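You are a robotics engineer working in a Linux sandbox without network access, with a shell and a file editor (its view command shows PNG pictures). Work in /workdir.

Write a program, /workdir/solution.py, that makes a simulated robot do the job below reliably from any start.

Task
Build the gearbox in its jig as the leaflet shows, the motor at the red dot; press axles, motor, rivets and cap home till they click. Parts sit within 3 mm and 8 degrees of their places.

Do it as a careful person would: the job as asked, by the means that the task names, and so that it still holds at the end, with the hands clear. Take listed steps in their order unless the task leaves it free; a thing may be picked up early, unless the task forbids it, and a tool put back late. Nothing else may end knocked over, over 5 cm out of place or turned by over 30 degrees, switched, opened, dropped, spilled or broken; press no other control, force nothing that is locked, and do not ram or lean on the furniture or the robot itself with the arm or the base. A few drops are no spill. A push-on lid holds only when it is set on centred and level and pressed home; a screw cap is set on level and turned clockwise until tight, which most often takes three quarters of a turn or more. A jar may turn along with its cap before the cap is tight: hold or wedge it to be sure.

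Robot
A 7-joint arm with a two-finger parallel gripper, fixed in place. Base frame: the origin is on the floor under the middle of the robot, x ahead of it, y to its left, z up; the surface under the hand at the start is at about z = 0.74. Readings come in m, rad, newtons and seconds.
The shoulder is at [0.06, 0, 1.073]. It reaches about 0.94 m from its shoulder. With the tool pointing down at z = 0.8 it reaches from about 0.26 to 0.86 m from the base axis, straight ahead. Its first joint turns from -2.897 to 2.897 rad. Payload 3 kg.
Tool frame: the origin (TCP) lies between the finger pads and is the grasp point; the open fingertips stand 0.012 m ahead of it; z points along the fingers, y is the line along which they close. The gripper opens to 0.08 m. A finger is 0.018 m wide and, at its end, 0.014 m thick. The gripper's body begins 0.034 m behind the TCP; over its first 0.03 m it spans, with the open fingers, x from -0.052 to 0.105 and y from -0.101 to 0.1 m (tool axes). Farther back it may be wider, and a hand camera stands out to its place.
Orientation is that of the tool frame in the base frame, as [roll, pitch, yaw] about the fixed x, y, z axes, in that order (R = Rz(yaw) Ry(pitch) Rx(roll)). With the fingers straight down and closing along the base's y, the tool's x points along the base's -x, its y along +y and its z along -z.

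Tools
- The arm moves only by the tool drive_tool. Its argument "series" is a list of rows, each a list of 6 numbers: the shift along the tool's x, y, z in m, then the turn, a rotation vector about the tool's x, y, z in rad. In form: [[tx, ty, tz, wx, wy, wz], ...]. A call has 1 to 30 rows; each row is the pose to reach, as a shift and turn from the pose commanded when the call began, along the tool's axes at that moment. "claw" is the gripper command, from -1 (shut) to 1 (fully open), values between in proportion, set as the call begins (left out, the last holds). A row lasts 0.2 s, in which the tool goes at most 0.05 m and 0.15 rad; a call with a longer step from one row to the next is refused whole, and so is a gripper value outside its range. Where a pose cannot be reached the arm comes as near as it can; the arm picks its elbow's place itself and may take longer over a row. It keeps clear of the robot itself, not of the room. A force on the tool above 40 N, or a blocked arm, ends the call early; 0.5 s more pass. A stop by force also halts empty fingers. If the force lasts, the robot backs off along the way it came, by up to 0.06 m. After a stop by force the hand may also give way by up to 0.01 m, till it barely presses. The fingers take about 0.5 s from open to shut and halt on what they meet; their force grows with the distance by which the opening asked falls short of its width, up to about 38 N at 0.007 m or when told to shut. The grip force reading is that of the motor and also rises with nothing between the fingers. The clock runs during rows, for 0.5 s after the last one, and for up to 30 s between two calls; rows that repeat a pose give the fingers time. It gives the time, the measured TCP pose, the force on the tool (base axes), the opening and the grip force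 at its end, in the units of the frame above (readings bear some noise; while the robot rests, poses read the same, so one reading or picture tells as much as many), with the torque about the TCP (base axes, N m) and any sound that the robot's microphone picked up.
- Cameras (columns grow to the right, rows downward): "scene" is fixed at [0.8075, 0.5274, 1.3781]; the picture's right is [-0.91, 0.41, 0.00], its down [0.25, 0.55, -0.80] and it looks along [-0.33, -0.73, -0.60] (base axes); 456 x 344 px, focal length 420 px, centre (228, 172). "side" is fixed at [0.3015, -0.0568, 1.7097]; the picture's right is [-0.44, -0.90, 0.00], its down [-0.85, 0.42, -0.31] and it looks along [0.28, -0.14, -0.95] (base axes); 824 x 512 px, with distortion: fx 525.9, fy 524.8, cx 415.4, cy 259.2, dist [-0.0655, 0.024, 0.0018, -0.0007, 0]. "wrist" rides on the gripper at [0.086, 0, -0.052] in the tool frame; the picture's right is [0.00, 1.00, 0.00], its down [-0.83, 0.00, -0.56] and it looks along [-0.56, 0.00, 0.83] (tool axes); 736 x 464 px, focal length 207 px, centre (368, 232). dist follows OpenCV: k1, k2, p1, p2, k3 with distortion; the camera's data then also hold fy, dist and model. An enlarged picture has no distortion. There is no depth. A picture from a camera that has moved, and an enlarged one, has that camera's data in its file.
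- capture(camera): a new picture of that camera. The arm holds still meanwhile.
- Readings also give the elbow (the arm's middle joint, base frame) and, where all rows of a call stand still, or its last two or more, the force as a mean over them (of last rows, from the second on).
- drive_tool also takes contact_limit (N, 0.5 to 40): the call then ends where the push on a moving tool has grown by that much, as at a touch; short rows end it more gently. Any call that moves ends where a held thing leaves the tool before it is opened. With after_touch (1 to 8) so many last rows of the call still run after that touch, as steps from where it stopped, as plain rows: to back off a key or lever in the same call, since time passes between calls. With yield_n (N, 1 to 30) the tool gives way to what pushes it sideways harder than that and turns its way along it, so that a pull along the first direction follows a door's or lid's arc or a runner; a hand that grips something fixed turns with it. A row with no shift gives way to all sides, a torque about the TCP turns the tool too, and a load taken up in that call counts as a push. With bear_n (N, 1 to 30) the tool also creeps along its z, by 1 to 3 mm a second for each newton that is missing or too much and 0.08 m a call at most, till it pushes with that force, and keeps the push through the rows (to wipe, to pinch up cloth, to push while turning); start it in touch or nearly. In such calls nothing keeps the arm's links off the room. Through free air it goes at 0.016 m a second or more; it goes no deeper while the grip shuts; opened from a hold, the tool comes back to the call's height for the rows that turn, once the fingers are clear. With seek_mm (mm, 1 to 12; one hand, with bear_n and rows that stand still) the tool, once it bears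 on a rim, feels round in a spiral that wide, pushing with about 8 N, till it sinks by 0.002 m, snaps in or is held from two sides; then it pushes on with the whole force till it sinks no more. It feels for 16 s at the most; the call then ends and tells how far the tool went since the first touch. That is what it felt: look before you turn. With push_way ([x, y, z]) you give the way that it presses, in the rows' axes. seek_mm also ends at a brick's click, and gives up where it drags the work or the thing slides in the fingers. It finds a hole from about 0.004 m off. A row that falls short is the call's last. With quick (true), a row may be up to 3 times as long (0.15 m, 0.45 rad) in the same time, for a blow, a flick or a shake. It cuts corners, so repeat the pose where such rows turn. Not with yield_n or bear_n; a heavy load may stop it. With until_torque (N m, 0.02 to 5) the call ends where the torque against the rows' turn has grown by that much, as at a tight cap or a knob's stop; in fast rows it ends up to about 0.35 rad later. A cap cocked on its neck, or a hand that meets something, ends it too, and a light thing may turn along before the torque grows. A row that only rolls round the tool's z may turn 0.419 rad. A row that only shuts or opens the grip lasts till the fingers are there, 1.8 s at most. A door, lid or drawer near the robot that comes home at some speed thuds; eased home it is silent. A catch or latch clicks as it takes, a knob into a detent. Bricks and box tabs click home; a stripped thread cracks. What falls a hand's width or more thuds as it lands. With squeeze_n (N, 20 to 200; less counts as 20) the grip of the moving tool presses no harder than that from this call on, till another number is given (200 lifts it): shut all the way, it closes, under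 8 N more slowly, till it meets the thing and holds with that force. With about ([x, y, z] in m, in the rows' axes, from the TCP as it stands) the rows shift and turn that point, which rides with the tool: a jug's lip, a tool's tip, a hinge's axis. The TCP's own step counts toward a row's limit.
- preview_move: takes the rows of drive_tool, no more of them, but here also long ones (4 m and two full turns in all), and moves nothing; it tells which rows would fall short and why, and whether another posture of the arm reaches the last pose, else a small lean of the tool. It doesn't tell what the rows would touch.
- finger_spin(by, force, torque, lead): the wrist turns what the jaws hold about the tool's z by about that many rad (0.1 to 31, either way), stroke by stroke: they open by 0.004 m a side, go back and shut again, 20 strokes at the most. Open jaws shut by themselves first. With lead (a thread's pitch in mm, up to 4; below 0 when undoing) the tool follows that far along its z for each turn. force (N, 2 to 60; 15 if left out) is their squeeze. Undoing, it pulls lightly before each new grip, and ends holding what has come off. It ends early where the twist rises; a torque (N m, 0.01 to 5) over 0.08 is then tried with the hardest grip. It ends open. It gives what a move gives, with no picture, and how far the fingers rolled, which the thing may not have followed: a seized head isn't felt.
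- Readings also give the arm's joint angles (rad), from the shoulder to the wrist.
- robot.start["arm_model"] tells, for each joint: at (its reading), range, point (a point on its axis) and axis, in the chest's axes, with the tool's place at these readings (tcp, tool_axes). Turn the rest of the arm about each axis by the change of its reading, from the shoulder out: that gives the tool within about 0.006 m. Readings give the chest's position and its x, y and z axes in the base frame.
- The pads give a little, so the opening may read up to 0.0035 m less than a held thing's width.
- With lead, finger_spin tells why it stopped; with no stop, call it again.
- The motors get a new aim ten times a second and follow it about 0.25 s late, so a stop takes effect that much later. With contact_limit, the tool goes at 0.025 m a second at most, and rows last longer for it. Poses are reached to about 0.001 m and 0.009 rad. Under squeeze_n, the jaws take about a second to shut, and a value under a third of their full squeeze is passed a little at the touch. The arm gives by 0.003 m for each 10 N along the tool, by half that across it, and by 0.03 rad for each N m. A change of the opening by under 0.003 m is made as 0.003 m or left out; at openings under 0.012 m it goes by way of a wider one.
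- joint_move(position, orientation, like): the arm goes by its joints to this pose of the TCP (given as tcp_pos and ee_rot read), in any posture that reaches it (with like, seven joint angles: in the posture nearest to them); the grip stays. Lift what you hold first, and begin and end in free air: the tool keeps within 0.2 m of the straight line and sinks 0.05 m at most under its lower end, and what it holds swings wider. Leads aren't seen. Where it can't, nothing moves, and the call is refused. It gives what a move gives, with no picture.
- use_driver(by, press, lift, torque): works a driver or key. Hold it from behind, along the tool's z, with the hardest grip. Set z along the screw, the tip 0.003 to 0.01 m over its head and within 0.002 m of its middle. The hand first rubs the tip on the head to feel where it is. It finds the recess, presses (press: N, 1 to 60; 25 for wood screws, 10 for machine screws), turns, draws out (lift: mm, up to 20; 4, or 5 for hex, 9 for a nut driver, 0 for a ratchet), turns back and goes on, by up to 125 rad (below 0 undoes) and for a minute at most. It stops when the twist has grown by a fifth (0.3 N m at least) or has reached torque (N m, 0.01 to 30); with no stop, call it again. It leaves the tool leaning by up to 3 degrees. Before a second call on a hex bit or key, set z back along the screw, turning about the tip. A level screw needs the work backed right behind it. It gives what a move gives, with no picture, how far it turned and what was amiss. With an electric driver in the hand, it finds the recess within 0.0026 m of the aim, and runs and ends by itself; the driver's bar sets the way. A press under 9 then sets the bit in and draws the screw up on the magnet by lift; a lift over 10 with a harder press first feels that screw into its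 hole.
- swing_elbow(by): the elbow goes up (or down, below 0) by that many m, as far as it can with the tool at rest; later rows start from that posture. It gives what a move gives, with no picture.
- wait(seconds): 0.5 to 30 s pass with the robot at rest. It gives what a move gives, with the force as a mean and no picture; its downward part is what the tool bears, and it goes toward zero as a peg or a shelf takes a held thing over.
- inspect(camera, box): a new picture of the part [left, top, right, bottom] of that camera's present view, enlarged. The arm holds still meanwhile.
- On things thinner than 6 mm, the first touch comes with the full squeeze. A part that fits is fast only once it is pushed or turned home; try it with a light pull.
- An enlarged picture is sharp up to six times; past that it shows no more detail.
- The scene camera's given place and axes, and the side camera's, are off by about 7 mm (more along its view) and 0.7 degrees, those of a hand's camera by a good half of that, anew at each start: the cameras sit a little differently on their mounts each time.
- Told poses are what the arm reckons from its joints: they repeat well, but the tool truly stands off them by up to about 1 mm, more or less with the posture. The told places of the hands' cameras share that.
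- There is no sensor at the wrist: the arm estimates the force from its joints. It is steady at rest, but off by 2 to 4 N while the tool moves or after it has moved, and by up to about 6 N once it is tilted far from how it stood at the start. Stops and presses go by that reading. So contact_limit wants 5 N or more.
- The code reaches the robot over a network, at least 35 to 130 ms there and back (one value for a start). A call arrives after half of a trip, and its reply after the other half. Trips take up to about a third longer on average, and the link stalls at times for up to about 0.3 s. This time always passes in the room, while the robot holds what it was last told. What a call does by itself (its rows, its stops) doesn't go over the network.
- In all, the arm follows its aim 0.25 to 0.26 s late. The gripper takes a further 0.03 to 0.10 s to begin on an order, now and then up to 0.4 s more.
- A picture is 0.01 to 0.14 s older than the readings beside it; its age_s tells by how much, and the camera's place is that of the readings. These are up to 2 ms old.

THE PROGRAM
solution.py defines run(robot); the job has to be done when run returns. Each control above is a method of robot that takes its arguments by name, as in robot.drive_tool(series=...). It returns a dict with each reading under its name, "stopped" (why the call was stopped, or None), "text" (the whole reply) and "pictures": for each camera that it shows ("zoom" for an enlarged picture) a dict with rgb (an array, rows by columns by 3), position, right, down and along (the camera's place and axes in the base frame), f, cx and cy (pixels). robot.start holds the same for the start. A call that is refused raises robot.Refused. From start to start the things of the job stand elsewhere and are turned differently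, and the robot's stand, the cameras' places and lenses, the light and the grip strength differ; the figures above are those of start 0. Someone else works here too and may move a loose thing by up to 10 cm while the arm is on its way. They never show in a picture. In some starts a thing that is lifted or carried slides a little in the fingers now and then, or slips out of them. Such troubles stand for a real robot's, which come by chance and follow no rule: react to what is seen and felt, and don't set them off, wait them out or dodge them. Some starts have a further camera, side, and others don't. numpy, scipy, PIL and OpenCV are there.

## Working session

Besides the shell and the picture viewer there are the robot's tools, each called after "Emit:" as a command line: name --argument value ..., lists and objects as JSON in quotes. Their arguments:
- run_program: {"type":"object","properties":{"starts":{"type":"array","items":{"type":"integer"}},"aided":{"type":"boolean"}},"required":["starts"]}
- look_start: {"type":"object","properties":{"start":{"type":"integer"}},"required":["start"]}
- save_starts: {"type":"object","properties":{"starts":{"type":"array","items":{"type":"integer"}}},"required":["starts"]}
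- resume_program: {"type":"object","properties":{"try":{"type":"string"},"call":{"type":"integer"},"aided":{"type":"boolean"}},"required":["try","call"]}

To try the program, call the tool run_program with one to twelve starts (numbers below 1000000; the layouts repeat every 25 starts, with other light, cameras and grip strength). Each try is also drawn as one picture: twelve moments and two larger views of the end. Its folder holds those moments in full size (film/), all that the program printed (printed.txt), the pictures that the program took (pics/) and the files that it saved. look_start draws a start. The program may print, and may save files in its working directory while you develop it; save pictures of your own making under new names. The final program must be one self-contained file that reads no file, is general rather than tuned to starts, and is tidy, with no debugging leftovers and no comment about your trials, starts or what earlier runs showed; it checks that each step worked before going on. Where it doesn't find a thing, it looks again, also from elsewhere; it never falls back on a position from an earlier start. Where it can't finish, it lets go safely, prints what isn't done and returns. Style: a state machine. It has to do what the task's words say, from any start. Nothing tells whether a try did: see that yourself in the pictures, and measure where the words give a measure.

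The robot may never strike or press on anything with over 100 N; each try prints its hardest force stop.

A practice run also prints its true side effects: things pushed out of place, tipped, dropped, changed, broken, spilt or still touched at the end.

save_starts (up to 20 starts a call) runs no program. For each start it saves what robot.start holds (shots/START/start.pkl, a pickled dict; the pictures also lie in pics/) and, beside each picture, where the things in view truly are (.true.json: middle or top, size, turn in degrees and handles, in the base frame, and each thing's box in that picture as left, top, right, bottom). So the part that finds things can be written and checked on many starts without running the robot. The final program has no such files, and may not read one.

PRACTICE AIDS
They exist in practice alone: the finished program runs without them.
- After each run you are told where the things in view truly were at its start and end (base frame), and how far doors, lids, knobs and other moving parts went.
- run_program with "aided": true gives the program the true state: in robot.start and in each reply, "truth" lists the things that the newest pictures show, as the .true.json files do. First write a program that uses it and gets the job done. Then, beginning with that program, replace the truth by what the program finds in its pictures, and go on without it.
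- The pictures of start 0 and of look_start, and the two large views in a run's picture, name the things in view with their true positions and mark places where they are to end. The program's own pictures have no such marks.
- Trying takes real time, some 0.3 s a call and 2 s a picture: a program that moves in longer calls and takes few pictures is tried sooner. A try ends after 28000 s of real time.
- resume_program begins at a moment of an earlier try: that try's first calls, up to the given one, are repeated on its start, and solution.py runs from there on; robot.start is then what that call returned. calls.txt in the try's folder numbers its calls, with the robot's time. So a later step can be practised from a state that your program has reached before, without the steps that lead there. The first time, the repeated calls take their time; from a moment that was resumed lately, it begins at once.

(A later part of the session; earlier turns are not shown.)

```bash
cd /workdir && cat src/f_plan.py
```

```text
# ---------------------------------------------------------------- room for the hand

def skin(sections, spacing):
    """Points over a body whose sections across z are rectangles (z, x0, x1, y0, y1); the first one is its face."""
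    sections = np.array(sections, float)
    points = []
    for i, (a, b) in enumerate(zip(sections, sections[1:])):
        for t in np.linspace(0, 1, math.ceil(abs(b[0] - a[0]) / (1.5 * spacing)) + 1)[min(i, 1):]:
            z, x0, x1, y0, y1 = a + t * (b - a)
            xs, ys = (np.linspace(lo, hi, math.ceil(abs(hi - lo) / spacing) + 1) for lo, hi in ((x0, x1), (y0, y1)))
            points += [(x, y, z) for x in xs for y in ys
                       if z == sections[0, 0] or x in (xs[0], xs[-1]) or y in (ys[0], ys[-1])]
    return np.array(points) * MM


def finger_points(shut, opened):
    """The space that both fingers sweep between two openings (mm)."""
    inner, outer = shut / 2, opened / 2
    one = np.vstack([skin([(12, -9, 9, inner, outer + 14), (-2, -9, 9, inner, outer + 18)], 3.5),
                     skin([(-8, -10, 10, inner, outer + 21), (-20, -10.5, 10.5, inner, outer + 26)], 6)])
    return np.vstack([one, one * (1, -1, 1)])


BODY = np.vstack([
    skin([(-36, -20, 20, -98, 98), (-50, -22, 22, -102, 102)], 11),
    skin([(-70, -26, 26, -104, 104), (-126, -33, 33, -104, 104)], 26),
    skin([(-45, -52, -20, -19, 19), (-85, -52, -20, -19, 19)], 11),
    skin([(-49, 86, 93, -14, 14), (-59, 72, 105, -14, 14), (-72, 70, 111, -14, 14), (-90, 50, 100, -14, 14)], 11),
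    *(circle(14) * 58 * MM - EZ * depth * MM for depth in range(120, 300, 35))])
SIGHT = np.linspace((25, 0, -8), (80, 0, -48), 10) * MM     # from the camera to the fingers
WRIST_BALL = 75 * MM * np.vstack([circle(8), circle(6) * 0.7 - 0.7 * EZ, -EZ])


class Relief:
    """The height of everything round a place, widened by each of some margins."""

    def __init__(self, heights, origin, cell, margins):
        self.origin, self.cell = origin, cell
        self.maps = [cv2.dilate(heights, disc(margin * MM / cell)) for margin in margins]

    def room(self, points):
        """For each margin, by how much the rows of points stay above everything."""
        cells = ((points[..., :2] - self.origin) / self.cell + 0.5).astype(np.int32).clip(0, len(self.maps[0]) - 1)
        index = cells[..., 1] * len(self.maps[0]) + cells[..., 0]
        return [(points[..., 2] - heights.ravel()[index]).min(-1) for heights in self.maps]

    def skim(self, tools, load, floor):
        """A row of poses, raised or lowered to pass just over everything: a part that slips must not fall far."""
        points = carried(tools, load)
        room = np.minimum(self.room(points)[-1] - 11 * MM, points[..., 2].min(1) - floor - 25 * MM)
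        room[[0, -1]] = np.minimum(room[[0, -1]], 0)
        apart = np.abs(np.subtract.outer(*[np.arange(len(tools))] * 2))
        heights = (tools[:, 2, 3] - room - np.maximum(apart - 1, 0) * 10 * MM).max(1)
        return [moved(T, EZ * (height - T[2, 3])) for T, height in zip(tools, heights)]


def carried(tools, points):
    return points.astype(np.float32) @ tools[:, :3, :3].transpose(0, 2, 1).astype(np.float32) + \
        tools[:, None, :3, 3].astype(np.float32)


class Site:
    """Rates poses of the tool near one place: how well the arm reaches them and how much room the hand has."""

    def __init__(self, joints, near, far, failed):
        self.joints, self.near, self.far, self.failed = joints, near, far, failed

    def reach(self, tools):
        keys = np.round(np.hstack([tools[:, :3, 3] / (8 * MM), tools[:, :3, 1:3].reshape(-1, 6) * 40]))
        _, chosen, back = np.unique(keys, axis=0, return_index=True, return_inverse=True)
        q, room, points = self.joints.solve(tools[chosen])
        balls = np.concatenate([(points[:, 5] + t * (points[:, 3] - points[:, 5]))[:, None] + WRIST_BALL
                                for t in (0.0, 0.25, 0.5)], 1)
        cost = (np.maximum(0.35 - room, 0) / 0.25) ** 2 + (np.maximum(np.abs(q[:, 4]) - 1.7, 0) / 0.5) ** 2
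        return np.where((room > 0.06) & (self.far.room(balls)[0] > 0), cost, np.inf)[back.ravel()]

    def body(self, tools):
        tight, wide = self.far.room(carried(tools, BODY))
        cost = 0.4 * (wide < 2.4 * MM) + 0.4 * np.maximum(1 - tight / (8 * MM), 0)
        cost += 1.5 * (self.far.room(carried(tools, SIGHT))[0] < 0)
        return np.where(tight > 2.4 * MM, cost, np.inf)

    def fingers(self, tools, points):
        rooms = np.array(self.near.room(carried(tools, points))) < 0.6 * MM
        return np.where(rooms[0], np.inf, 0.8 * rooms[1] + 0.3 * rooms[2])

    def aloft(self, tools, points):
        return np.where(self.far.room(carried(tools, points))[1] > 10 * MM, 0.0, np.inf)

    def rate(self, tools, points, aloft=False):
        shape = tools.shape[:-2]
        tools = tools.reshape(-1, 4, 4)
        tilt = np.arccos(np.clip(-tools[:, 2, 2], -1, 1))
        bearing = self.joints.bearing(tools[:, :3, 3])
        turned = 1 + tools[:, 0, 0] * np.cos(bearing) + tools[:, 1, 0] * np.sin(bearing)
        cost = np.where(tilt < 60 * DEG, 0.6 * (tilt / (30 * DEG)) ** 2 + 0.12 * turned, np.inf)
        for T in self.failed:
            near = np.linalg.norm(tools[:, :3, 3] - T[:3, 3], axis=1) < 0.045
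            cost += 2.5 * near * ((tools[:, :3, :3] * T[:3, :3]).sum((1, 2)) > 1 + 2 * math.cos(20 * DEG))
        for test in (self.reach, self.body, lambda rows: (self.aloft if aloft else self.fingers)(rows, points)):
            left = np.isfinite(cost)
            if left.any():
                cost[left] += test(tools[left])
        return cost.reshape(shape)


# ---------------------------------------------------------------- grasps

OPENING = 6.0           # by how many mm the fingers stand wider than a part
LEANS = np.array([0, 4, 8, 12, 16, 20, 25, 30, 34, 38, 42, 45, 48, 50, 52]) * DEG
PAD_CORNERS = np.array([(x, 0, z) for x in (-9, 9) for z in (12, -6)]) * MM


@dataclass
class Grasp:
    cost: float
    tool: np.ndarray        # where the tool takes the part
    part: np.ndarray        # the part's pose at that moment
    width: float
    rough: bool = False         # good only to move the part to a free spot
    goal: object = None
    spot: np.ndarray = None     # the part's pose when it is let go, or set down to rake
    end: np.ndarray = None      # its pose when it has raked


def tilt_of(T):
    return angle_between(T[:3, 2], EZ)


def spins(centre, count):
    """Turns about the upright line through a point."""
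    return np.array([pose(centre) @ flat_pose(0, 0, 0, a) @ pose(-centre) for a in np.arange(count) * 2 * math.pi / count])


def settled(kind, T, within=5):
    """A part's pose, stood plumb where it is so within some degrees; a round one with its y level."""
    middle, axis = at(T, z=kind.height / 2), T[:3, 2]
    if abs(axis[2]) > math.cos(within * DEG) and not kind.length:
        axis = EZ * np.sign(axis[2])
    return pose(middle - axis * kind.height / 2 * MM, frame_along(axis, -EZ if kind.round else T[:3, 0]))


def lies_thin(kind, T):
    """Whether the fingers have to touch the ground to get hold of a part."""
    return kind is AXLE and abs(T[2, 2]) < 0.2


def closings(kind, T):
    """The ways to close on a part: direction, width, the points that the pads may meet, their weight, a cost."""
    zs = np.arange(kind.band[0] + 0.25, kind.band[1], 0.5)
    line = np.outer(zs, EZ) * MM
    share = 0.5 / min(9.0, kind.band[1] - kind.band[0])
    plumb = abs(T[2, 2]) > math.cos(5 * DEG)
    if kind.length:
        strip = np.vstack([line + EX * x * MM for x in np.arange(-kind.length / 2, kind.length / 2, 2)])
        ways = [(T[:3, 1], kind.width, strip, share / 8, 0.0)]
    elif kind is MOTOR and plumb:
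        ways = [(T[:3, :3] @ direction(a * DEG), 20, line, share, c) for a, c in ((90, 0.0), (65, 0.4), (115, 0.4))]
        ways.append((T[:3, 0], 14.5, line, share, 0.2))
    elif kind is MOTOR:
        across = unit(np.cross(EZ, T[:3, 2]))
        ways = [(across, 20, line, share, 0.0) if abs(across @ T[:3, 1]) > 0.75 else (T[:3, 0], 14.5, line, share, 0.3)]
    elif lies_thin(kind, T):
        ways = [(T[:3, 1], kind.width, line - 1.2 * MM * EX, 4 * share, 0.0)]
    else:
        ways = [(T[:3, 1], kind.width, line, share, 0.0)]
    if abs(T[2, 2]) < 0.35 and not kind.length and not kind.shelf and kind is not AXLE:
        face = np.vstack([circle(12) * r * MM for r in (0.6, 1.4)]) + EZ * kind.height / 2 * MM
        ways.append((T[:3, 2], kind.height, face, 1 / 24, 1.5))
    if kind.round and plumb:
        return ways
    return [(side * way[0], *way[1:]) for way in ways for side in SIDES]


def holds(kind, T, closing, patch, weight, least=0.25):
    """Poses of the tool that close along one direction on a part, and the cost of each for its grip."""
    patch = apply(T, patch)
    middle = patch.mean(0)
    base = frame_along(np.cross(np.cross(closing, -EZ), closing), np.cross(closing, -EZ))
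    ahead, down = base[:, 0], base[:, 2]
    lowest = (apply(T, kind.shape.corners) @ down).max()
    if kind.shelf and T[2, 2] > 0.99:
        lowest = at(T, z=kind.shelf) @ down
    span = np.abs((patch - middle) @ ahead).max() / MM
    shifts = np.arange(-60, 61, 10.0) if kind.length else np.arange(-24, 24.1, 1.5)
    shifts = shifts[np.abs(shifts) < span + (0 if kind.length else 7)]
    rises = np.r_[-4, -2, 0.8, 1.6, 2.6, 4, 5.5, 7, 8.5, np.arange(10, 28, 2)]
    tools = []
    for lean in np.r_[-LEANS[:0:-1], LEANS]:
        R = base @ rot(EY * lean)
        corners = PAD_CORNERS @ R.T
        centre = R @ np.array([-5.5 * np.sin(2 * lean), 0, 7]) * MM
        for shift, rise in itertools.product(shifts, rises):
            depth = lowest - rise * MM - (corners @ down).max() - middle @ down
            tools.append(pose(middle + ahead * (shift * MM - centre @ ahead) + down * depth, R))
    tools = np.array(tools)
    seen = np.einsum("hpi,hij->hpj", patch - tools[:, None, :3, 3], tools[:, :3, :3]) / MM
    inside = np.minimum(np.minimum(9 - np.abs(seen[..., 0]), 12 - seen[..., 2]), seen[..., 2] + 6)
    cover = np.clip(inside / 2, 0, 1) * weight
    share = cover.sum(1)
    contact = (cover[..., None] * seen).sum(1) / np.maximum(share, 1e-9)[:, None]
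    cost = 3 * (1 - np.minimum(share, 1)) ** 2 + 0.3 * (contact[:, 0] / 6) ** 2 + 0.2 * ((contact[:, 2] - 6) / 6) ** 2
    body = np.einsum("hpi,hij->hpj", apply(T, kind.shape.corners) - tools[:, None, :3, 3], tools[:, :3, :3]) / MM
    good = (share > least) & (body[..., 2].min(1) > -31)
    if kind.length:
        cost += (((tools[:, :3, 3] - middle) @ ahead) / (40 * MM)) ** 2
    if kind.shelf:
        good &= ((carried(tools, PAD_CORNERS) - T[:3, 3]) @ T[:3, 2]).min(1) > (kind.shelf + 0.6) * MM
    return tools[good], cost[good]


def ways_to_take(kind, T, site):
    """For each way of closing, the holds that have room, cheapest first."""
    kind = WHEEL if kind is GEAR and T[2, 2] < -0.7 else kind
    T = settled(kind, T)
    turns = spins(T[:3, 3], 24 if kind.round and abs(T[2, 2]) > 0.9999 else 1)
    for closing, width, patch, weight, extra in closings(kind, T):
        tools, cost = holds(kind, T, closing, patch, weight)
        if len(tools):
            rated = site.rate(turns @ tools[:, None], finger_points(width, width + OPENING))
            cost = cost + extra + rated.min(1) + (closing[2] / 0.2) ** 2
            best = rated.argmin(1)
            order = [i for i in np.argsort(cost) if np.isfinite(cost[i])]
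            yield [Grasp(cost[i], turns[best[i]] @ tools[i], turns[best[i]] @ T, width) for i in order]


def rough_ways(kind, T, site, slant):
    """Holds that leave the part's pose in the hand in doubt: the case by a post, a small part askew.

    The line along which the fingers close rises by slant (degrees), which gets the hand into a corner.
    """
    if kind is CASE and not slant:
        for place in POSTS:
            for grasps in ways_to_take(POST, T @ pose(np.r_[place, 0] * MM), site):
                yield [Grasp(g.cost, g.tool, T, g.width, True) for g in grasps]
    elif not kind.length and (slant or tilt_of(T) > 5 * DEG):
        corners = apply(T, kind.shape.corners)
        corners = corners[kind.shape.corners[:, 2] > kind.shelf * MM] if kind.shelf and tilt_of(T) < 5 * DEG else corners
        for angle in np.arange(0, 360, 15) * DEG:
            closing = unit(direction(angle) + EZ * math.tan(slant * DEG))
            across = corners @ closing
            centre = at(T, z=kind.height / 2)
            centre[2] = max(centre[2], corners[:, 2].max() - 5 * MM) if slant else centre[2]
            centre += closing * ((across.max() + across.min()) / 2 - centre @ closing)
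            patch = apply(inv(T), centre + np.array(list(itertools.product((-1, 1), repeat=3))) * MM)
            tools, cost = holds(kind, T, closing, patch, 1 / 8, 0.8)
            width = np.ptp(across) / MM
            if len(tools):
                cost = cost + site.rate(tools, finger_points(width, width + OPENING))
                yield [Grasp(cost[i], tools[i], T, width, True) for i in np.argsort(cost) if np.isfinite(cost[i])]


def cheapest_move(ways, goal, site, best=None):
    """The grasp, and the pose among a goal's, that together cost least, or else the best so far."""
    for grasps in ways:
        for start in range(0, len(grasps), 40):
            batch = grasps[start:start + 40]
            if best and batch[0].cost + goal.costs.min() >= best.cost:
                break
            width = batch[0].width
            in_part = np.array([inv(g.part) @ g.tool for g in batch])
            fingers = finger_points(width, width + OPENING - 2)
            cost = site.rate(goal.poses @ in_part[:, None], fingers) + goal.costs
            if goal.ends is not None:
                cost += site.rate(goal.ends @ in_part[:, None], fingers)
            cost += np.array([g.cost for g in batch])[:, None]
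            i, j = np.unravel_index(cost.argmin(), cost.shape)
            if cost[i, j] < (best.cost if best else np.inf):
                end = None if goal.ends is None else goal.ends[j]
                best = replace(batch[i], cost=cost[i, j], goal=goal, spot=goal.poses[j], end=end)
    return best
```

```bash
cd /workdir && cat src/h_find.py
```

```text
# ---------------------------------------------------------------- finding large things

TABLE = 0.74
FIELD = (-560, 360), (-520, 260)        # the part of the bench that is searched, in mm from the board


def grid(T, xs, ys, cell, z=0.0):
    """Points over a rectangle that is given in mm in the frame T."""
    x, y = np.meshgrid(np.arange(*xs, cell), np.arange(*ys, cell))
    return apply(T, np.dstack([x, y, 0 * x + z]) * MM)


def shares(views, masks, points):
    """In what share of the views that show them the points lie in the masks."""
    total, count = 0.0, 0.01
    for view, mask in zip(views, masks):
        pixels = view.project(points)
        shown = view.holds(pixels)
        total, count = total + shown * sample(mask.astype(np.float32), pixels), count + shown
    return (total / count).astype(np.float32)


def best_rectangle(inside, around, halves, cell, step):
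    """Where a rectangle best fills one map and is framed by another: score, row and column, angle."""
    reach = int((math.hypot(*halves) + 30) / cell)
    x, y = np.meshgrid(*[np.arange(-reach, reach + 1) * cell] * 2)
    best = (-np.inf,)
    for angle in np.arange(0, 180, step) * DEG:
        outside = np.maximum(np.abs(x * math.cos(angle) + y * math.sin(angle)) - halves[0],
                             np.abs(y * math.cos(angle) - x * math.sin(angle)) - halves[1])
        score = sum(cv2.filter2D(values, -1, (kernel / kernel.sum()).astype(np.float32), borderType=cv2.BORDER_CONSTANT)
                    for values, kernel in ((inside, outside < 0), (around, (outside > 0) & (outside < 20))))
        best = max(best, (float(score.max()), np.unravel_index(score.argmax(), score.shape), angle))
    return best


def spot_board(views, frame, xs, ys, cell, step):
    """The beige board on its green mat, with its y pointing away from the robot: a score up to 2 and a pose."""
    points = grid(frame, xs, ys, cell, 4)
    colours = [chroma(view.rgb) for view in views]
    beige = shares(views, [(r > -0.03) & (r < 0.3) & (b > -0.5) & (b < -0.12) & (v > 60) for r, b, v in colours], points)
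    mat = shares(views, [(r < -0.45) & (b > -0.35) & (b < 0.15) for r, b, _ in colours], points)
    score, index, angle = best_rectangle(1.2 * beige, 0.8 * (mat - beige), (155, 85), cell, step)
    x, y, _ = points[index]
    angle += heading(frame)
    return score, flat_pose(x, y, TABLE, angle + math.pi * (np.cross(direction(angle), (x, y, 0))[2] < 0))


def spot_slab(kind, views, board, others):
    """The jig, the case or the plate: the share of its edges that were met, and its pose."""
    level, rise = {JIG: (8, 0), CASE: (8, 0), PLATE: (12, 9)}[kind]
    points = grid(board, *FIELD, 3, level)
    inside = shares(views, [evidence(view, kind.shape.colours[0], others).clip(0) for view in views], points)
    _, index, angle = best_rectangle(inside, -inside, kind.shape.corners.max(0)[:2] / MM, 3, 4)
    fits = []
    for turn in (0, math.pi):
        T = flat_pose(*points[index][:2], board[2, 3] + rise * MM, heading(board) + angle + turn)
        T, _ = fit_pose(views, kind, T, (6, 6, 6, 0.01, 0.01, 5), (4, 2.5, 1.5))
        lean = 0.01 if kind is JIG else 3
        T, met = fit_pose(views, kind, T, (2, 2, 2, lean, lean, 2), (1.5, 1, 0.6, 0.4))
        dot = shares(views, [view.mask("red") for view in views], at(T, *RED_DOT)[None, None]).item() if kind is JIG else 0
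        fits.append((met + dot, met, T))
    return max(fits, key=first)[1:]


class Clutter:
    """How high everything stands that is not of the kit: the wall, the leaflet, jars and other jigs."""
    CELL = 4

    def __init__(self, views, board, things, least):
        """What is narrower than least (mm) and not known is left out: it may be a part."""
        self.board = board
        points = grid(board, *FIELD, self.CELL)
        y = apply(inv(board), points)[..., 1] / MM
        blocks = [block for thing in things for block in thing.blocks]
        mats = [cv2.medianBlur(view.mask("mat"), 3) for view in views]
        ground = [mat + view.covered(blocks, 4) > 0 for mat, view in zip(mats, views)]
        seen = cv2.erode(np.uint8(shares(views, [np.ones_like(mat) for mat in mats], points) > 0.5), disc(4))
        last_seen = np.maximum.accumulate(seen * np.arange(len(seen))[:, None])
        free = np.take_along_axis(shares(views, ground, points), last_seen, 0)
        blocked = cv2.morphologyEx(np.uint8(free < 0.15), cv2.MORPH_OPEN, disc(2))
        blocked *= cv2.dilate(cv2.morphologyEx(blocked, cv2.MORPH_OPEN, disc(least / self.CELL / 2)), disc(6))
        heights = blocked * 120.0
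        for z in range(114, 0, -6):
            heights[(blocked > 0) & (shares(views, ground, points + EZ * z * MM) > 0.15)] = z
        whole = cv2.morphologyEx(blocked, cv2.MORPH_CLOSE, disc(3))
        broad = cv2.dilate(cv2.morphologyEx(whole, cv2.MORPH_OPEN, disc(11)), disc(6)) * blocked
        leaning = np.cumsum(broad * (y > -100), axis=0) * self.CELL / math.tan(LEAFLET_LEAN)
        heights = np.where(broad, np.where(y > 85, np.minimum(leaning + 4, 400), 20), heights)
        outline = np.zeros_like(blocked)
        fill_hull(outline, np.argwhere(cv2.erode(np.uint8(shares(views, mats, points) > 0.6), disc(2)))[:, ::-1])
        nearest = ndimage.distance_transform_edt(1 - outline, return_distances=False, return_indices=True)
        rows, columns = np.indices(outline.shape) - nearest
        wall = broad * (columns > np.maximum(0.5 * np.abs(rows), 1))
        heights[cv2.morphologyEx(wall, cv2.MORPH_OPEN, disc(3)) > 0] = 400
        self.heights = (heights * MM).astype(np.float32)

    def cells(self, points):
        return (apply(inv(self.board), points)[..., :2] / MM - (FIELD[0][0], FIELD[1][0])) / self.CELL

    def at(self, points):
        cells = self.cells(points).astype(np.float32)
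        return cv2.remap(self.heights, cells[..., 0], cells[..., 1], cv2.INTER_NEAREST, borderMode=cv2.BORDER_REPLICATE)

    def near(self, point):
        return self.at(point + circle(12)[None] * 12 * MM).any()

    def mark(self, view):
        """Tells a view which of its pixels show clutter, where a part is unlikely."""
        pixels = np.dstack(np.meshgrid(*[np.arange(1.5, size, 4) for size in view.size]))
        hit = sum(self.at(view.on_level(pixels, self.board[2, 3] + z)) > z for z in np.arange(0, 50, 8) * MM)
        view.weight = 1 - 0.65 * np.float32(cv2.resize(cv2.dilate(np.uint8(hit), disc(2)), view.size) > 0)
        return view


# ---------------------------------------------------------------- finding small parts

PATCH = 96


def evidence(view, colours, others, centre=None):
    """1 where a view shows the colours and -1 where not; 0 where other things explain either."""
    blocks = [pair for thing in others for pair in zip(thing.blocks, thing.kind.shape.colours)]
    blocks.sort(key=lambda pair: pair[0][:, 2].max())
    alike = view.covered([block for block, _ in blocks], 2, [bool(set(shown) & set(colours)) for _, shown in blocks])
    before = [block for block, _ in blocks if centre is not None and block[:, 2].max() > centre[2] - 3 * MM
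              and np.linalg.norm((block - view.eye)[:, :2], axis=1).min() < distance(centre[:2], view.eye[:2])]
    hand = view.covered([apply(T, block) for shape, T in view.hand if shape is FINGER for block in shape.blocks], 2)
    mask = view.mask(*colours)
    return (mask * view.weight * ~alike - (1 - mask) * ~view.covered(before)) * ~hand


class Patch:
    """A small square of a view round a place, in which poses of a part are scored by its colours and edges."""

    def __init__(self, view, kind, centre, reach, others):
        self.view, self.kind, self.centre = view, kind, centre
        self.cell = (2 * (kind.radius + reach) + 6 * MM) / PATCH
        self.scale = (centre - view.eye) @ view.pose[:3, 2] / (view.f * self.cell)
        self.origin = view.project(centre) - PATCH / 2 / self.scale
        self.paints = sorted(set(kind.shape.colours) - {MIRROR}) + [MIRROR]
        layers = []
        for colours in self.paints[:-1]:
            shown = self.cut(evidence(view, colours, others, centre))
            layers += [shown, np.maximum(shown, 0)]
        level = np.log(self.cut(view.light, cv2.BORDER_REPLICATE) + 0.004)
        dx, dy = (cv2.Sobel(level, -1, *order) / 8 for order in ((1, 0), (0, 1)))
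        power = (dx ** 2 + dy ** 2).sum(2)
        weight = 1 / (power + 0.002 + 4 * np.percentile(power, 30))
        layers += [cv2.GaussianBlur(part.sum(2) * weight, (0, 0), 0.8) for part in (dx ** 2 - dy ** 2, 2 * dx * dy)]
        self.layers = np.array(layers, np.float32)
        self.spectra = fft.rfft2(self.layers)

    def cut(self, image, border=cv2.BORDER_CONSTANT):
        if self.scale < 0.7:
            image = cv2.blur(image, (2 * int(0.5 / self.scale) + 1,) * 2)
        warp = np.column_stack([np.eye(2), -self.origin]) * self.scale
        return cv2.warpAffine(image, warp, (PATCH, PATCH), borderMode=border)

    def pixels(self, points):
        return (self.view.project(points) - self.origin) * self.scale

    def kernels(self, T):
        shape = self.kind.shape
        drawn = np.zeros((PATCH, PATCH), np.uint8)
        blocks = [(apply(T, block), colours) for block, colours in zip(shape.blocks, shape.colours)]
        for block, colours in sorted(blocks, key=lambda b: -distance(b[0].mean(0), self.view.eye)):
            fill_hull(drawn, self.pixels(block), 1 + self.paints.index(colours))
        if self.kind.glint and abs(T[2, 2]) < 0.75:
            x, half, *ends = self.kind.glint
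            streak = [at(pose(T[:3, 3], frame_along(T[:3, 2], EZ)), x, side * half, z) for side in SIDES for z in ends]
            fill_hull(drawn, self.pixels(streak), 1 + self.paints.index(("pale",)))
        weights = np.array([(drawn == i).sum() for i in range(1, len(self.paints))]) ** 0.5
        kernels = []
        for i, weight in enumerate(weights):
            inside = (drawn == i + 1).astype(np.uint8)
            rim = (cv2.dilate(inside, disc(3 * MM / self.cell)) - inside) * (drawn != len(self.paints))
            share = weight / max(weights.sum(), 1)
            kernels += [inside * share / max(inside.sum(), 1), rim * -0.8 * share / max(rim.sum(), 1)]
        _, pixels, normals = seen_edges(self.view, shape, T, hand=False)
        cells = np.round((pixels - self.origin) * self.scale).astype(int).clip(0, PATCH - 1) @ (1, PATCH)
        for part in (normals[:, 0] ** 2 - normals[:, 1] ** 2, 2 * normals[:, 0] * normals[:, 1]):
            kernels.append(np.bincount(cells, part, PATCH ** 2).reshape(PATCH, PATCH) / (len(cells) + 1))
        return np.array(kernels, np.float32)

    def colour_score(self, T):
        return float((self.kernels(T) * self.layers)[:-2].sum())

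    def shifts(self, points):
        """For places of the part's middle, the indices into what scores() gives."""
        return np.round(self.pixels(points) - PATCH / 2).astype(int) % PATCH @ (1, PATCH)

    def scores(self, T):
        return fft.irfft2((self.spectra * fft.rfft2(self.kernels(T)).conj()).sum(0), (PATCH, PATCH)).ravel()


def attitudes(kind, leaning):
    """Turns in which a part may rest, each with a penalty for being unusual."""
    for tilt in np.arange(0, 91 if kind.flips or kind.shelf and not leaning else 181, 22.5 if leaning else 90):
        count = max(round((16 if tilt != 90 else 48 if kind is AXLE else 24) * math.sin(tilt * DEG)), 1 if kind.round else 12)
        rolls = (0, 30, 90, 150) if leaning and not kind.round and 0 < tilt < 180 else (0,)
        for turn, roll in itertools.product(np.arange(count) * 2 * math.pi / count, rolls):
            if turn < math.pi or not (kind.flips and tilt == 90):
                yield rot(EZ * turn) @ rot(EY * tilt * DEG) @ rot(EZ * roll * DEG), 0.04 * ((tilt % 90 != 0) + (roll != 0) + (tilt > 100))


def about_middle(kind, middle, R):
    return pose(middle - R[:, 2] * kind.height / 2 * MM, R)


def neighbours(kind, T):
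    """Poses near to one, which a fit may have taken for it."""
    middle, axes = at(T, z=kind.height / 2), frame_along(T[:3, 2], -EZ)
    for side, axis in itertools.product(SIDES, axes.T):
        yield moved(T, side * axis * 2.5 * MM)
    turns = [axes[:, 0] * 15, axes[:, 1] * 20] + [axes[:, 2] * roll for roll in (18, 40, 80) if not kind.round]
    for side, turn in itertools.product(SIDES, turns):
        yield about_middle(kind, middle, rot(side * turn * DEG) @ T[:3, :3])


def identify(kind, centre, views, others, floor, expected=None, close=True):
    """How a small part rests near a place: a score up to 1, and its pose."""
    reach = 12 * MM + 0.4 * kind.radius if close else 6 * MM + 0.7 * kind.radius
    others = [thing for thing in others if thing.kind.length or thing.kind is BOARD or thing.kind is JIG
              or distance(thing.middle, centre) < 0.1]
    patches = [Patch(view, kind, centre, reach, others) for view in views]
    steps = np.arange(-reach, reach, patches[0].cell * 1.5)
    places = centre + np.stack(np.meshgrid(steps, steps, steps), -1).reshape(-1, 3)
    places = places[np.linalg.norm(places - centre, axis=1) < reach]
    shifts = [patch.shifts(places) for patch in patches]
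    guesses = []
    for R, penalty in attitudes(kind, close):
        T = about_middle(kind, centre, R)
        score = sum(patch.scores(T)[index] for patch, index in zip(patches, shifts)) / len(patches) - penalty
        score -= places[:, 2] < centre[2] + floor - apply(T, kind.shape.corners)[:, 2].min() - 3 * MM
        guesses.append((score.max(), about_middle(kind, places[score.argmax()], R)))
    guesses.sort(key=lambda guess: -guess[0])
    if not close:
        return guesses[0][0] / 1.6, guesses[0][1]
    starts = [] if expected is None else [expected]
    for _, T in guesses:
        if all(angle_between(T[:3, 2], other[:3, 2]) > 20 * DEG or other is expected for other in starts):
            starts.append(T)
    solids = [thing.solid for thing in others]

    def fitted(T, lean=12.0, bonus=0.0):
        T, met = fit_pose(views, kind, T, (2, 2, 2, lean, lean, 12), (1.2, 0.8, 0.5, 0.35, 0.25), solids)
        return 0.6 * met + 0.4 * np.mean([patch.colour_score(T) for patch in patches]) + bonus, T

    best, before = max(map(fitted, starts[:4]), key=first), 0.0
    if best[0] < 0.75:
        best = max(best, *map(fitted, starts[4:10]), key=first)
    while max(before + 0.015, 0.3) < best[0] < 0.75:
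        before, best = best[0], max(best, *map(fitted, neighbours(kind, best[1])), key=first)
    plumb = settled(kind, best[1], 15)
    return max(best, fitted(plumb, 0.01, 0.02), key=first) if abs(plumb[2, 2]) > 0.9999 else best


def likely_places(kind, views, board, others, levels, count):
    """The places where the views agree best on a part's colours."""
    colours = kind.shape.colours[0]
    masks = [evidence(view, colours, others).clip(0) for view in views]
    pinions = [evidence(view, kind.shape.colours[-1], others).clip(0) for view in views if kind is MOTOR]
    size = {AXLE: 1.5, GEAR: 12, OUTPUT: 12}.get(kind, 0.3 * min(kind.width, kind.height))
    maps = []
    for z in levels:
        share = shares(views, masks, grid(board, *FIELD, 1.5, z))
        score = cv2.GaussianBlur(share ** 2, (0, 0), size / 1.5) - 0.8 * cv2.GaussianBlur(share, (0, 0), kind.radius / MM)
        if pinions:
            brass = shares(views, pinions, grid(board, *FIELD, 1.5, z))
            score = np.maximum(score, cv2.GaussianBlur(brass ** 2, (0, 0), 1.5) - cv2.GaussianBlur(brass, (0, 0), 8))
        maps.append(score)
    best, level = np.max(maps, 0), np.argmax(maps, 0)
    for _ in range(count):
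        row, column = np.unravel_index(best.argmax(), best.shape)
        if best[row, column] < 0.05:
            return
        yield at(board, FIELD[0][0] + 1.5 * column, FIELD[1][0] + 1.5 * row, levels[level[row, column]])
        cv2.circle(best, (int(column), int(row)), round(kind.radius / MM / 1.5) + 1, 0, -1)


def nearest_views(views, point, count):
    shown = [view for view in views if view.holds(view.project(point), 15)]
    return sorted(shown, key=lambda view: distance(view.eye, point))[:count]


def find_parts(kind, count, views, board, others, levels, doubted):
    """The likeliest parts of a small kind in views of the whole field, best first; doubted places count for less."""
    found = []
    for place in likely_places(kind, views, board, others, levels, 2 * count + 8):
        near = nearest_views(views, place, 3)
        if near:
            score, T = identify(kind, place, near, others, board[2, 3], close=False)
            middle = at(T, z=kind.height / 2)
            doubts = (len(near) < 2) + sum(distance(middle, other) < kind.radius + 4 * MM for other in doubted)
            covered = any(other.kind.width and other.hides(middle[None], middle + EZ)[0] for other in others)
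            axis = apply(T, np.outer(np.linspace(0, kind.height * MM, 7), EZ))[None]
            weight = np.mean([sample(view.weight, view.project(axis)) for view in near])
            if score > 0.15 and not covered:
                found.append(Thing(kind, T, min(score, 0.99) * weight * 0.55 ** doubts))
    chosen = []
    for part in sorted(found, key=lambda part: -part.score):
        if all(distance(part.middle, other.middle) > 1.1 * kind.radius for other in chosen):
            chosen.append(part)
    return chosen
```

```bash
cd /workdir && cat src/e_arm.py; cat src/d_view.py
```

```text
# ---------------------------------------------------------------- the arm

DOWN = np.diag([-1.0, 1.0, -1.0])


def turn_matrices(axis, angles):
    K = np.cross(np.eye(3), axis)
    return np.eye(3) + np.sin(angles)[:, None, None] * K + (1 - np.cos(angles))[:, None, None] * (K @ K)


def tool_axes(yaw, lean=(0.0, 0.0, 0.0)):
    """The fingers point down, with the camera on the side of -x turned by yaw; then the tool turns by lean."""
    return rot(lean) @ rot(EZ * yaw) @ DOWN


def yaw_and_lean(R):
    across = np.cross(-EZ, R[:3, 2])
    lean = unit(across) * angle_between(-EZ, R[:3, 2])
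    return heading(rot(-lean) @ R[:3, :3] @ DOWN), lean


class Kinematics:
    """The arm's joints, from the model that the robot gives of itself."""

    def __init__(self, start):
        model = start["arm_model"]
        chest = pose(start["chest position"], np.array(start["chest axes"]).T)
        self.rest = np.array(model["at"])
        self.limits = np.array(model["range"])
        self.points = apply(chest, model["point"])
        self.axes = unit(np.array(model["axis"]) @ chest[:3, :3].T)
        self.tool = chest @ pose(model["tcp"], Rotation.from_matrix(np.array(model["tool_axes"]).T).as_matrix())
        self.shoulder = self.points[0]

    def forward(self, q):
        """The tool's axes and place, and each joint's point and axis, for rows of joint angles."""
        R, p = np.tile(np.eye(3), (len(q), 1, 1)), np.zeros((len(q), 3))
        points, axes = [], []
        for point, axis, angles in zip(self.points, self.axes, (q - self.rest).T):
            points.append(R @ point + p)
            axes.append(R @ axis)
            R = R @ turn_matrices(axis, angles)
            p = points[-1] - R @ point
        return R @ self.tool[:3, :3], R @ self.tool[:3, 3] + p, np.stack(points, 1), np.stack(axes, 1)

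    def bearing(self, p):
        return np.arctan2(p[..., 1] - self.shoulder[1], p[..., 0] - self.shoulder[0])

    def solve(self, goals):
        """Joint angles with the elbow up, their least distance from a limit, and the joints' points."""
        goals = np.asarray(goals)
        bearing = self.bearing(goals[:, :3, 3] - 0.2 * goals[:, :3, 2])
        q = np.tile([0.0, 0.5, 0.0, 1.7, 0.0, 0.95, 0.0], (len(goals), 1))
        q[:, 0] = bearing
        q[:, 6] = bearing - np.arctan2(-goals[:, 1, 0] - goals[:, 0, 1], goals[:, 1, 1] - goals[:, 0, 0])
        free = [0, 1, 3, 4, 5, 6]
        for _ in range(16):
            R, p, points, axes = self.forward(q)
            miss = np.hstack([goals[:, :3, 3] - p,
                              0.3 * Rotation.from_matrix(goals[:, :3, :3] @ R.transpose(0, 2, 1)).as_rotvec()])
            J = np.concatenate([np.cross(axes, p[:, None] - points), 0.3 * axes], 2)[:, free]
            step = np.linalg.solve(J @ J.transpose(0, 2, 1) + 1e-4 * np.eye(6), J @ miss[..., None])[..., 0]
            q[:, free] += step / np.maximum(1, np.abs(step).max(1, keepdims=True) / 0.4)
            q[:, 3] = np.maximum(q[:, 3], 0.5)
        middle = self.limits.mean(1)
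        q = middle + wrap(q - middle)
        room = np.minimum(q - self.limits[:, 0], self.limits[:, 1] - q).min(1)
        room = np.minimum(room, q[:, 3] - 0.55)
        return q, np.where(np.linalg.norm(miss, axis=1) < 1e-3, room, -1.0), points


class Arm:
    """Moves the tool through poses in the base frame and keeps track of the pose that it aims at."""

    def __init__(self, robot):
        self.robot = robot
        self.joints = Kinematics(robot.start)
        self.reading = robot.start
        self.aim = self.pose
        self.doubt = 1.0        # the aim's variance as a share of one reading's
        self.asked = self.gap   # the opening that was last asked for
        self.clicked = False    # whether a part has snapped in since this was last cleared
        self.popped = False     # whether a part has come out of its snap since then

    @property
    def pose(self):
        return pose(self.reading["tcp_pos"], Rotation.from_euler("xyz", self.reading["ee_rot"]).as_matrix())

    @property
    def gap(self):
        return self.reading["finger_gap"]

    def drive(self, poses, gap=None, loaded=False, **options):
        """One call through the poses; tells why it was stopped, if it was."""
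        steps = [inv(self.aim) @ T for T in poses]
        if gap is not None:
            self.asked = gap
            options["claw"] = float(np.clip(gap / 0.04 - 1, -1, 1))
        self.reading = self.robot.drive_tool(series=[[*S[:3, 3], *rotvec(S)] for S in steps], **options)
        for sound in re.findall("snap|click|pop", str(self.reading.get("heard"))):
            self.popped |= sound == "pop" and not self.clicked
            self.clicked = sound != "pop"
        stopped, now = self.reading["stopped"], self.pose
        pressed = loaded or "contact_limit" in options
        self.doubt += (distance(self.aim[:3, 3], poses[-1][:3, 3]) / 0.22) ** 2
        if not stopped and not pressed and self.off(poses[-1]) > 1:
            stopped = "fell short"
        if stopped:
            self.aim, self.doubt = now, 2.0
        elif pressed:
            self.aim = poses[-1]
        else:
            share = self.doubt / (self.doubt + 1)
            error = np.r_[now[:3, 3] - poses[-1][:3, 3], rotvec(now @ inv(poses[-1]))]
            self.aim, self.doubt = nudged(poses[-1], share * error), share + 0.03
        return stopped

    def off(self, T):
        """How far the tool stands from a pose, as a share of what is usual at most."""
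        now = self.pose
        return max(distance(now[:3, 3], T[:3, 3]) / (3 * MM), np.linalg.norm(rotvec(now @ inv(T))) / (1.5 * DEG))

    def follow(self, poses, **options):
        poses = [T for a, b in zip([self.aim, *poses], poses) for T in line_between(a, b, 0.045)]
        while poses:
            turned = np.cumsum([np.linalg.norm(rotvec(inv(a) @ b)) for a, b in zip([self.aim] + poses, poses)])
            count = min(30, int((turned < 2.8).sum()))
            stopped = self.drive(poses[:count], **options)
            if stopped:
                return stopped
            poses = line_between(self.aim, poses[count], 0.045) + poses[count + 1:] if poses[count:] else []
        return None

    def path(self, goals, speed=0.04):
        """Evenly timed poses from the present aim through the goals, setting off and arriving gently."""
        stations = [self.aim, *goals]
        q = self.joints.solve(stations)[0]
        q[0] = self.reading["joint angles"]
        knots = []
        for T, angles in zip(stations, q):
            yaw, lean = yaw_and_lean(T)
            unwound = angles[0] + angles[2] - angles[6]
            offset = T[:3, 3] - self.joints.shoulder
            knots.append([math.hypot(*offset[:2]), self.joints.bearing(T[:3, 3]), offset[2],
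                          unwound + wrap(yaw - unwound), *lean[:2]])
        knots = np.array(knots)
        change = np.diff(knots, axis=0)
        shift = np.hypot(np.hypot(change[:, 0], change[:, 2]), change[:, 1] * np.maximum(knots[1:, 0], knots[:-1, 0]))
        turn = np.abs(change[:, 3]) + np.linalg.norm(change[:, 4:], axis=1)
        rows = np.maximum(np.maximum(shift / speed, turn / 0.135), 1e-3)
        times = np.r_[0, np.cumsum(rows)]
        count = math.ceil(times[-1])
        even = np.linspace(0, times[-1], count + 1)
        eased = np.convolve(np.r_[0, even, times[-1], times[-1]], [0.25, 0.5, 0.25], "valid")
        poses = []
        for t in eased:
            reach, bearing, height, yaw, *lean = (np.interp(t, times, column) for column in knots.T)
            poses.append(pose(self.joints.shoulder + reach * direction(bearing) + height * EZ, tool_axes(yaw, (*lean, 0))))
        return poses

    def move(self, *goals, speed=0.04, rest=0, **options):
        poses = self.path(goals, speed)
        return self.follow(poses + poses[-1:] * rest, **options)

    def creep(self, goal, limit=8.0, step=1.0 * MM):
        """Goes straight to a pose in short rows; stops at a touch."""
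        return self.follow(line_between(self.aim, goal, step), contact_limit=limit)

    @property
    def contorted(self):
        """Whether the elbow has swung far out or the wrist has flipped over."""
        q = self.reading["joint angles"]
        return abs(q[2]) > 1.1 or q[5] < 0.05 and abs(q[4]) > 1.1

    @property
    def wrist_bend(self):
        """The turn of the tool that would straighten a wrist which is bent backward."""
        q = np.array([self.reading["joint angles"]])
        return self.joints.forward(q)[3][0, 5] * max(-q[0, 5], 0.0)

    def unwind(self, T):
        """Goes to a pose by the joints, into the usual posture. Tells whether it could."""
        try:
            self.reading = self.robot.joint_move(position=T[:3, 3].tolist(), like=self.joints.solve([T])[0][0].tolist(),
                                                 orientation=Rotation.from_matrix(T[:3, :3]).as_euler("xyz").tolist())
        except self.robot.Refused:
            return False
        self.aim, self.doubt = self.pose, 2.0
        return not self.reading["stopped"]

    def press(self, force, travel):
        """Presses down till it clicks, has gone so far or bears with the force; then takes the load off.

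        Under a load the tool gives way upward and outward, so the aim goes down and inward.
        """
        start, top, unloaded = self.aim, self.pose[2, 3], self.reading["force"][2]
        inward = -direction(self.joints.bearing(start[:3, 3]))
        depth = sunk = 0.0
        for _ in range(9):
            missing = force - (self.reading["force"][2] - unloaded)
            if missing < 1.5 or self.clicked or sunk > travel:
                break
            depths = depth + min(0.35 * missing, 4.0) * MM * np.array([0.3, 0.65, 1, 1])
            if self.drive([moved(start, 0.25 * (d - sunk) * inward - d * EZ) for d in depths], loaded=True):
                return top - self.pose[2, 3]
            depth, sunk = depths[-1], top - self.pose[2, 3]
        self.drive([moved(start, -sunk * EZ)] * 2, loaded=True)
        return sunk

    def grip(self, gap):
        return self.drive([self.aim], gap=gap, loaded=True)
# ---------------------------------------------------------------- pictures and model fitting

# The usual ln(red / green), ln(blue / green) and brightness of each colour, then how widely each varies.
COLOURS = (
    ("mat", -0.83, -0.10, 65, 0.22, 0.13, 0.55),
    ("mat", -0.42, -0.10, 75, 0.13, 0.08, 0.40),
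    ("beige", 0.11, -0.26, 130, 0.07, 0.08, 0.42),
    ("beige", 0.15, -0.32, 55, 0.08, 0.09, 0.35),
    ("pale", 0.02, -0.08, 160, 0.07, 0.07, 0.40),
    ("dark", 0.0, -0.03, 38, 0.15, 0.11, 0.42),
    ("sky", -0.27, 0.11, 144, 0.08, 0.07, 0.35),
    ("orange", 0.73, -1.15, 170, 0.17, 0.35, 0.50),
    ("red", 1.15, -0.10, 150, 0.35, 0.17, 0.50),
    ("yellow", 0.18, -1.35, 165, 0.09, 0.35, 0.45),
    ("brass", 0.25, -0.75, 140, 0.08, 0.20, 0.50),
    ("blue", -0.55, 0.59, 130, 0.20, 0.18, 0.50),
    ("green", -0.88, -0.68, 95, 0.25, 0.16, 0.45))
BOARD_RGB = (160, 144, 113)


def chroma(rgb):
    """Logarithms of red and of blue over green, and the brightness."""
    logs = np.log(rgb.astype(np.float32) + 4)
    return logs[..., 0] - logs[..., 1], logs[..., 2] - logs[..., 1], rgb.max(-1)


def fill_hull(image, pixels, value=1):
    outline = cv2.convexHull(np.round(np.clip(pixels, -1e4, 1e4) * 16).astype(np.int32))
    cv2.fillConvexPoly(image, outline, value, shift=4)


def disc(radius):
    return cv2.getStructuringElement(cv2.MORPH_ELLIPSE, (2 * round(radius) + 1,) * 2)


class View:
    """One picture with the camera that took it."""

    def __init__(self, picture):
        self.rgb = picture["rgb"]
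        self.size = self.rgb.shape[1::-1]
        self.f = picture["f"]
        self.centre = np.array([picture["cx"], picture["cy"]]) - 0.5
        axes = np.column_stack([picture["right"], picture["down"], picture["along"]])
        self.told = pose(picture["position"], Rotation.from_matrix(axes).as_matrix())
        self.pose = self.told
        self.hand = []
        self.gains = np.ones(3, np.float32)
        self.weight = np.float32(1)     # how much each pixel counts in the search for parts

    @cached_property
    def light(self):
        return cv2.GaussianBlur((self.rgb.astype(np.float32) / 255) ** 2.2, (0, 0), 0.7)

    @cached_property
    def labels(self):
        red, blue, bright = chroma(cv2.GaussianBlur(self.rgb.astype(np.float32), (0, 0), 0.9) * self.gains)
        level = np.log(bright + 1)
        return np.argmin([((red - r) / dr) ** 2 + ((blue - b) / db) ** 2 + ((level - math.log(v)) / dv) ** 2
                          + 2 * math.log(dr * db * dv) for _, r, b, v, dr, db, dv in COLOURS], 0).astype(np.uint8)

    def mask(self, *colours):
        return np.array([row[0] in colours for row in COLOURS], np.float32)[self.labels]

    def covered(self, blocks, grow=1, counted=itertools.repeat(True)):
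        """Which pixels some convex blocks cover; one that is not counted hides those before it in the list."""
        image = np.zeros(self.size[::-1], np.uint8)
        for block, value in zip(blocks, counted):
            if ((block - self.eye) @ self.pose[:3, 2]).min() > 5 * MM:
                fill_hull(image, self.project(block), int(value))
        return cv2.dilate(image, disc(grow)) > 0

    @property
    def eye(self):
        return self.pose[:3, 3]

    def pixels(self, in_camera):
        return self.f * in_camera[..., :2] / np.maximum(in_camera[..., 2:], 1e-4) + self.centre

    def project(self, points):
        return self.pixels(apply(inv(self.pose), points))

    def rays(self, pixels):
        flat = (np.asarray(pixels, float) - self.centre) / self.f
        return np.concatenate([flat, np.ones_like(flat[..., :1])], -1) @ self.pose[:3, :3].T

    def on_level(self, pixels, z):
        rays = self.rays(pixels)
        return self.eye + rays * ((z - self.eye[2]) / np.minimum(rays[..., 2:], -1e-3))

    def holds(self, pixels, margin=2):
        return ((pixels > margin) & (pixels < np.array(self.size) - 1 - margin)).all(-1)

    def unchanged(self, earlier, z):
        """Which pixels look as they did in an earlier view from the same place."""
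        pixels = np.dstack(np.meshgrid(*map(np.arange, self.size)))
        then = sample(earlier.light, earlier.project(self.on_level(pixels, z)))
        then *= np.median(self.light[::4, ::4] / (then[::4, ::4] + 1e-4), axis=(0, 1))
        least, most = cv2.erode(then, disc(2)) / 1.25 - 0.004, cv2.dilate(then, disc(2)) * 1.25 + 0.004
        return cv2.erode(np.uint8(((self.light > least) & (self.light < most)).all(-1)), disc(1)) > 0


def sample(image, pixels):
    pixels = np.ascontiguousarray(pixels, np.float32)
    return cv2.remap(image, pixels[..., 0], pixels[..., 1], cv2.INTER_LINEAR, borderMode=cv2.BORDER_REPLICATE)


def seen_edges(view, shape, T, others=(), camera=None, hand=True):
    """The edge points of a shape at T that a view shows, with their pixels and their normals there."""
    camera = view.pose if camera is None else camera
    eye = apply(inv(T), camera[:3, 3])
    points, tangents = shape.edges(eye)
    to_camera = inv(camera) @ T
    pixels = view.pixels(apply(to_camera, points))
    keep = view.holds(pixels, 4) & ~shape.hides(points, eye)
    for other, place in itertools.chain(view.hand if hand else (), others):
        relative = inv(place) @ T
        keep[keep] = ~other.hides(apply(relative, points[keep]), apply(relative, eye), 0.2 * MM)
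    points, pixels = points[keep], pixels[keep]
    along = view.pixels(apply(to_camera, points + 1e-4 * tangents[keep])) - pixels
    length = np.linalg.norm(along, axis=1)
    keep = length > 0.25 * 1e-4 * view.f / np.linalg.norm(eye - points, axis=1)
    return points[keep], pixels[keep], (along / length[:, None])[keep][:, ::-1] * (1, -1)


def edge_peaks(view, pixels, normals, reach, count=4):
    """The strongest edges along each normal: their offsets in pixels, and their strengths from 0 to 1."""
    step = max(0.5, reach / 24)
    offsets = np.arange(-math.ceil(reach / step) - 2, math.ceil(reach / step) + 3) * step
    line = pixels[:, None] + offsets[None, :, None] * normals[:, None]
    across = (normals[:, ::-1] * (1, -1))[:, None]
    colour = sum(sample(view.light, line + side * across) for side in (-2, -1, 0, 1, 2)) / 5
    colour = cv2.GaussianBlur(colour, (5, 1), 0.9)
    change = np.linalg.norm(colour[:, 2:] - colour[:, :-2], axis=2) / min(step, 1.0)
    level = colour[:, 1:-1].mean(2) + 1e-4
    relative = change / (2.2 * (level + 0.08 * level ** 0.55))
    left, middle, right = change[:, :-2], change[:, 1:-1], change[:, 2:]
    height = np.where((middle >= left) & (middle > right), relative[:, 1:-1], 0)
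    best = np.argsort(-height, axis=1)[:, :count]
    left, middle, right, height = (np.take_along_axis(a, best, 1) for a in (left, middle, right, height))
    shift = 0.5 * (left - right) / np.minimum(left - 2 * middle + right, -1e-6)
    floor = 0.035 + 1.5 * np.percentile(relative, 25)
    strength = height ** 3 / (height ** 3 + floor ** 3) * (0.7 + 0.3 * height / (height.max(1, keepdims=True) + 1e-6))
    return offsets[best + 2] + np.clip(shift, -1, 1) * step, strength


def fit_edges(scene, start, spread, widths):
    """Fits parameters so that model edges meet picture edges.

    scene(x) lists (view, shape, pose, others, camera pose); start and spread are the prior; widths are
    the search widths in mm, round by round. Returns the parameters and the share of edges that were met.
    """
    x = np.array(start, float)
    spread = np.asarray(spread, float)
    met = 0.0
    for width in widths:
        items = scene(x)
        probes = [scene(x + 1e-5 * e) for e in np.eye(len(x))]
        groups = []
        for k, (view, shape, T, others, camera) in enumerate(items):
            points, pixels, normals = seen_edges(view, shape, T, others, camera)
            if len(points) < 4:
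                continue
            scale = view.f * MM / np.median(apply(inv(camera) @ T, points)[:, 2])
            sigma = max(width * scale, 1.0)
            slopes = [((view.pixels(apply(inv(p[k][4]) @ p[k][2], points)) - pixels) * normals).sum(1) / 1e-5
                      for p in probes]
            groups.append((np.column_stack(slopes), *edge_peaks(view, pixels, normals, 2.5 * sigma),
                           np.full(len(points), sigma)))
        if not groups:
            return x, 0.0
        J, peaks, strength, sigma = (np.concatenate(g) for g in zip(*groups))
        step = np.zeros(len(x))
        for _ in range(4):
            miss = peaks - (J @ step)[:, None]
            likely = strength * np.exp(-0.5 * (miss / sigma[:, None]) ** 2)
            weights = likely / (likely.sum(1, keepdims=True) + 0.25)
            total = weights.sum(1) / sigma ** 2
            A = J.T @ (J * total[:, None]) + np.diag(spread ** -2.0)
            b = J.T @ ((weights * peaks).sum(1) / sigma ** 2) + (start - x) / spread ** 2
            step = np.linalg.solve(A, b)
        x = x + step
        met = float(likely.max(1).mean())
    return x, met


def fit_pose(views, kind, T, spread, widths, others=(), axes=np.eye(3)):
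    """Fits a thing's pose; spread is the prior in mm and degrees, along and about the axes.

    How large a thing looks tells its distance only to a hundredth, so a lone camera may move along its view.
    A gear's teeth are fitted too, but how they stand is no part of its pose.
    """
    centre = at(T, z=kind.height / 2)
    spread = np.r_[np.array(spread[:3]) * MM, np.array(spread[3:]) * DEG,
                   0.01 if len(views) == 1 else 1e-6, 5 * DEG if kind.toothed else 1e-6]

    def placed(x):
        return pose(centre + axes @ x[:3], rot(axes @ x[3:6])) @ moved(T, -centre)

    def scene(x):
        return [(v, kind.toothed or kind.shape, placed(x) @ flat_pose(0, 0, 0, x[7]), others,
                 moved(v.pose, x[6] * (centre - v.eye))) for v in views]

    x, met = max((fit_edges(scene, np.r_[np.zeros(7), phase * DEG], spread, widths)
                  for phase in np.arange(0, max(kind.pitch, 1), 3.34)), key=second)
    return placed(x), met
```

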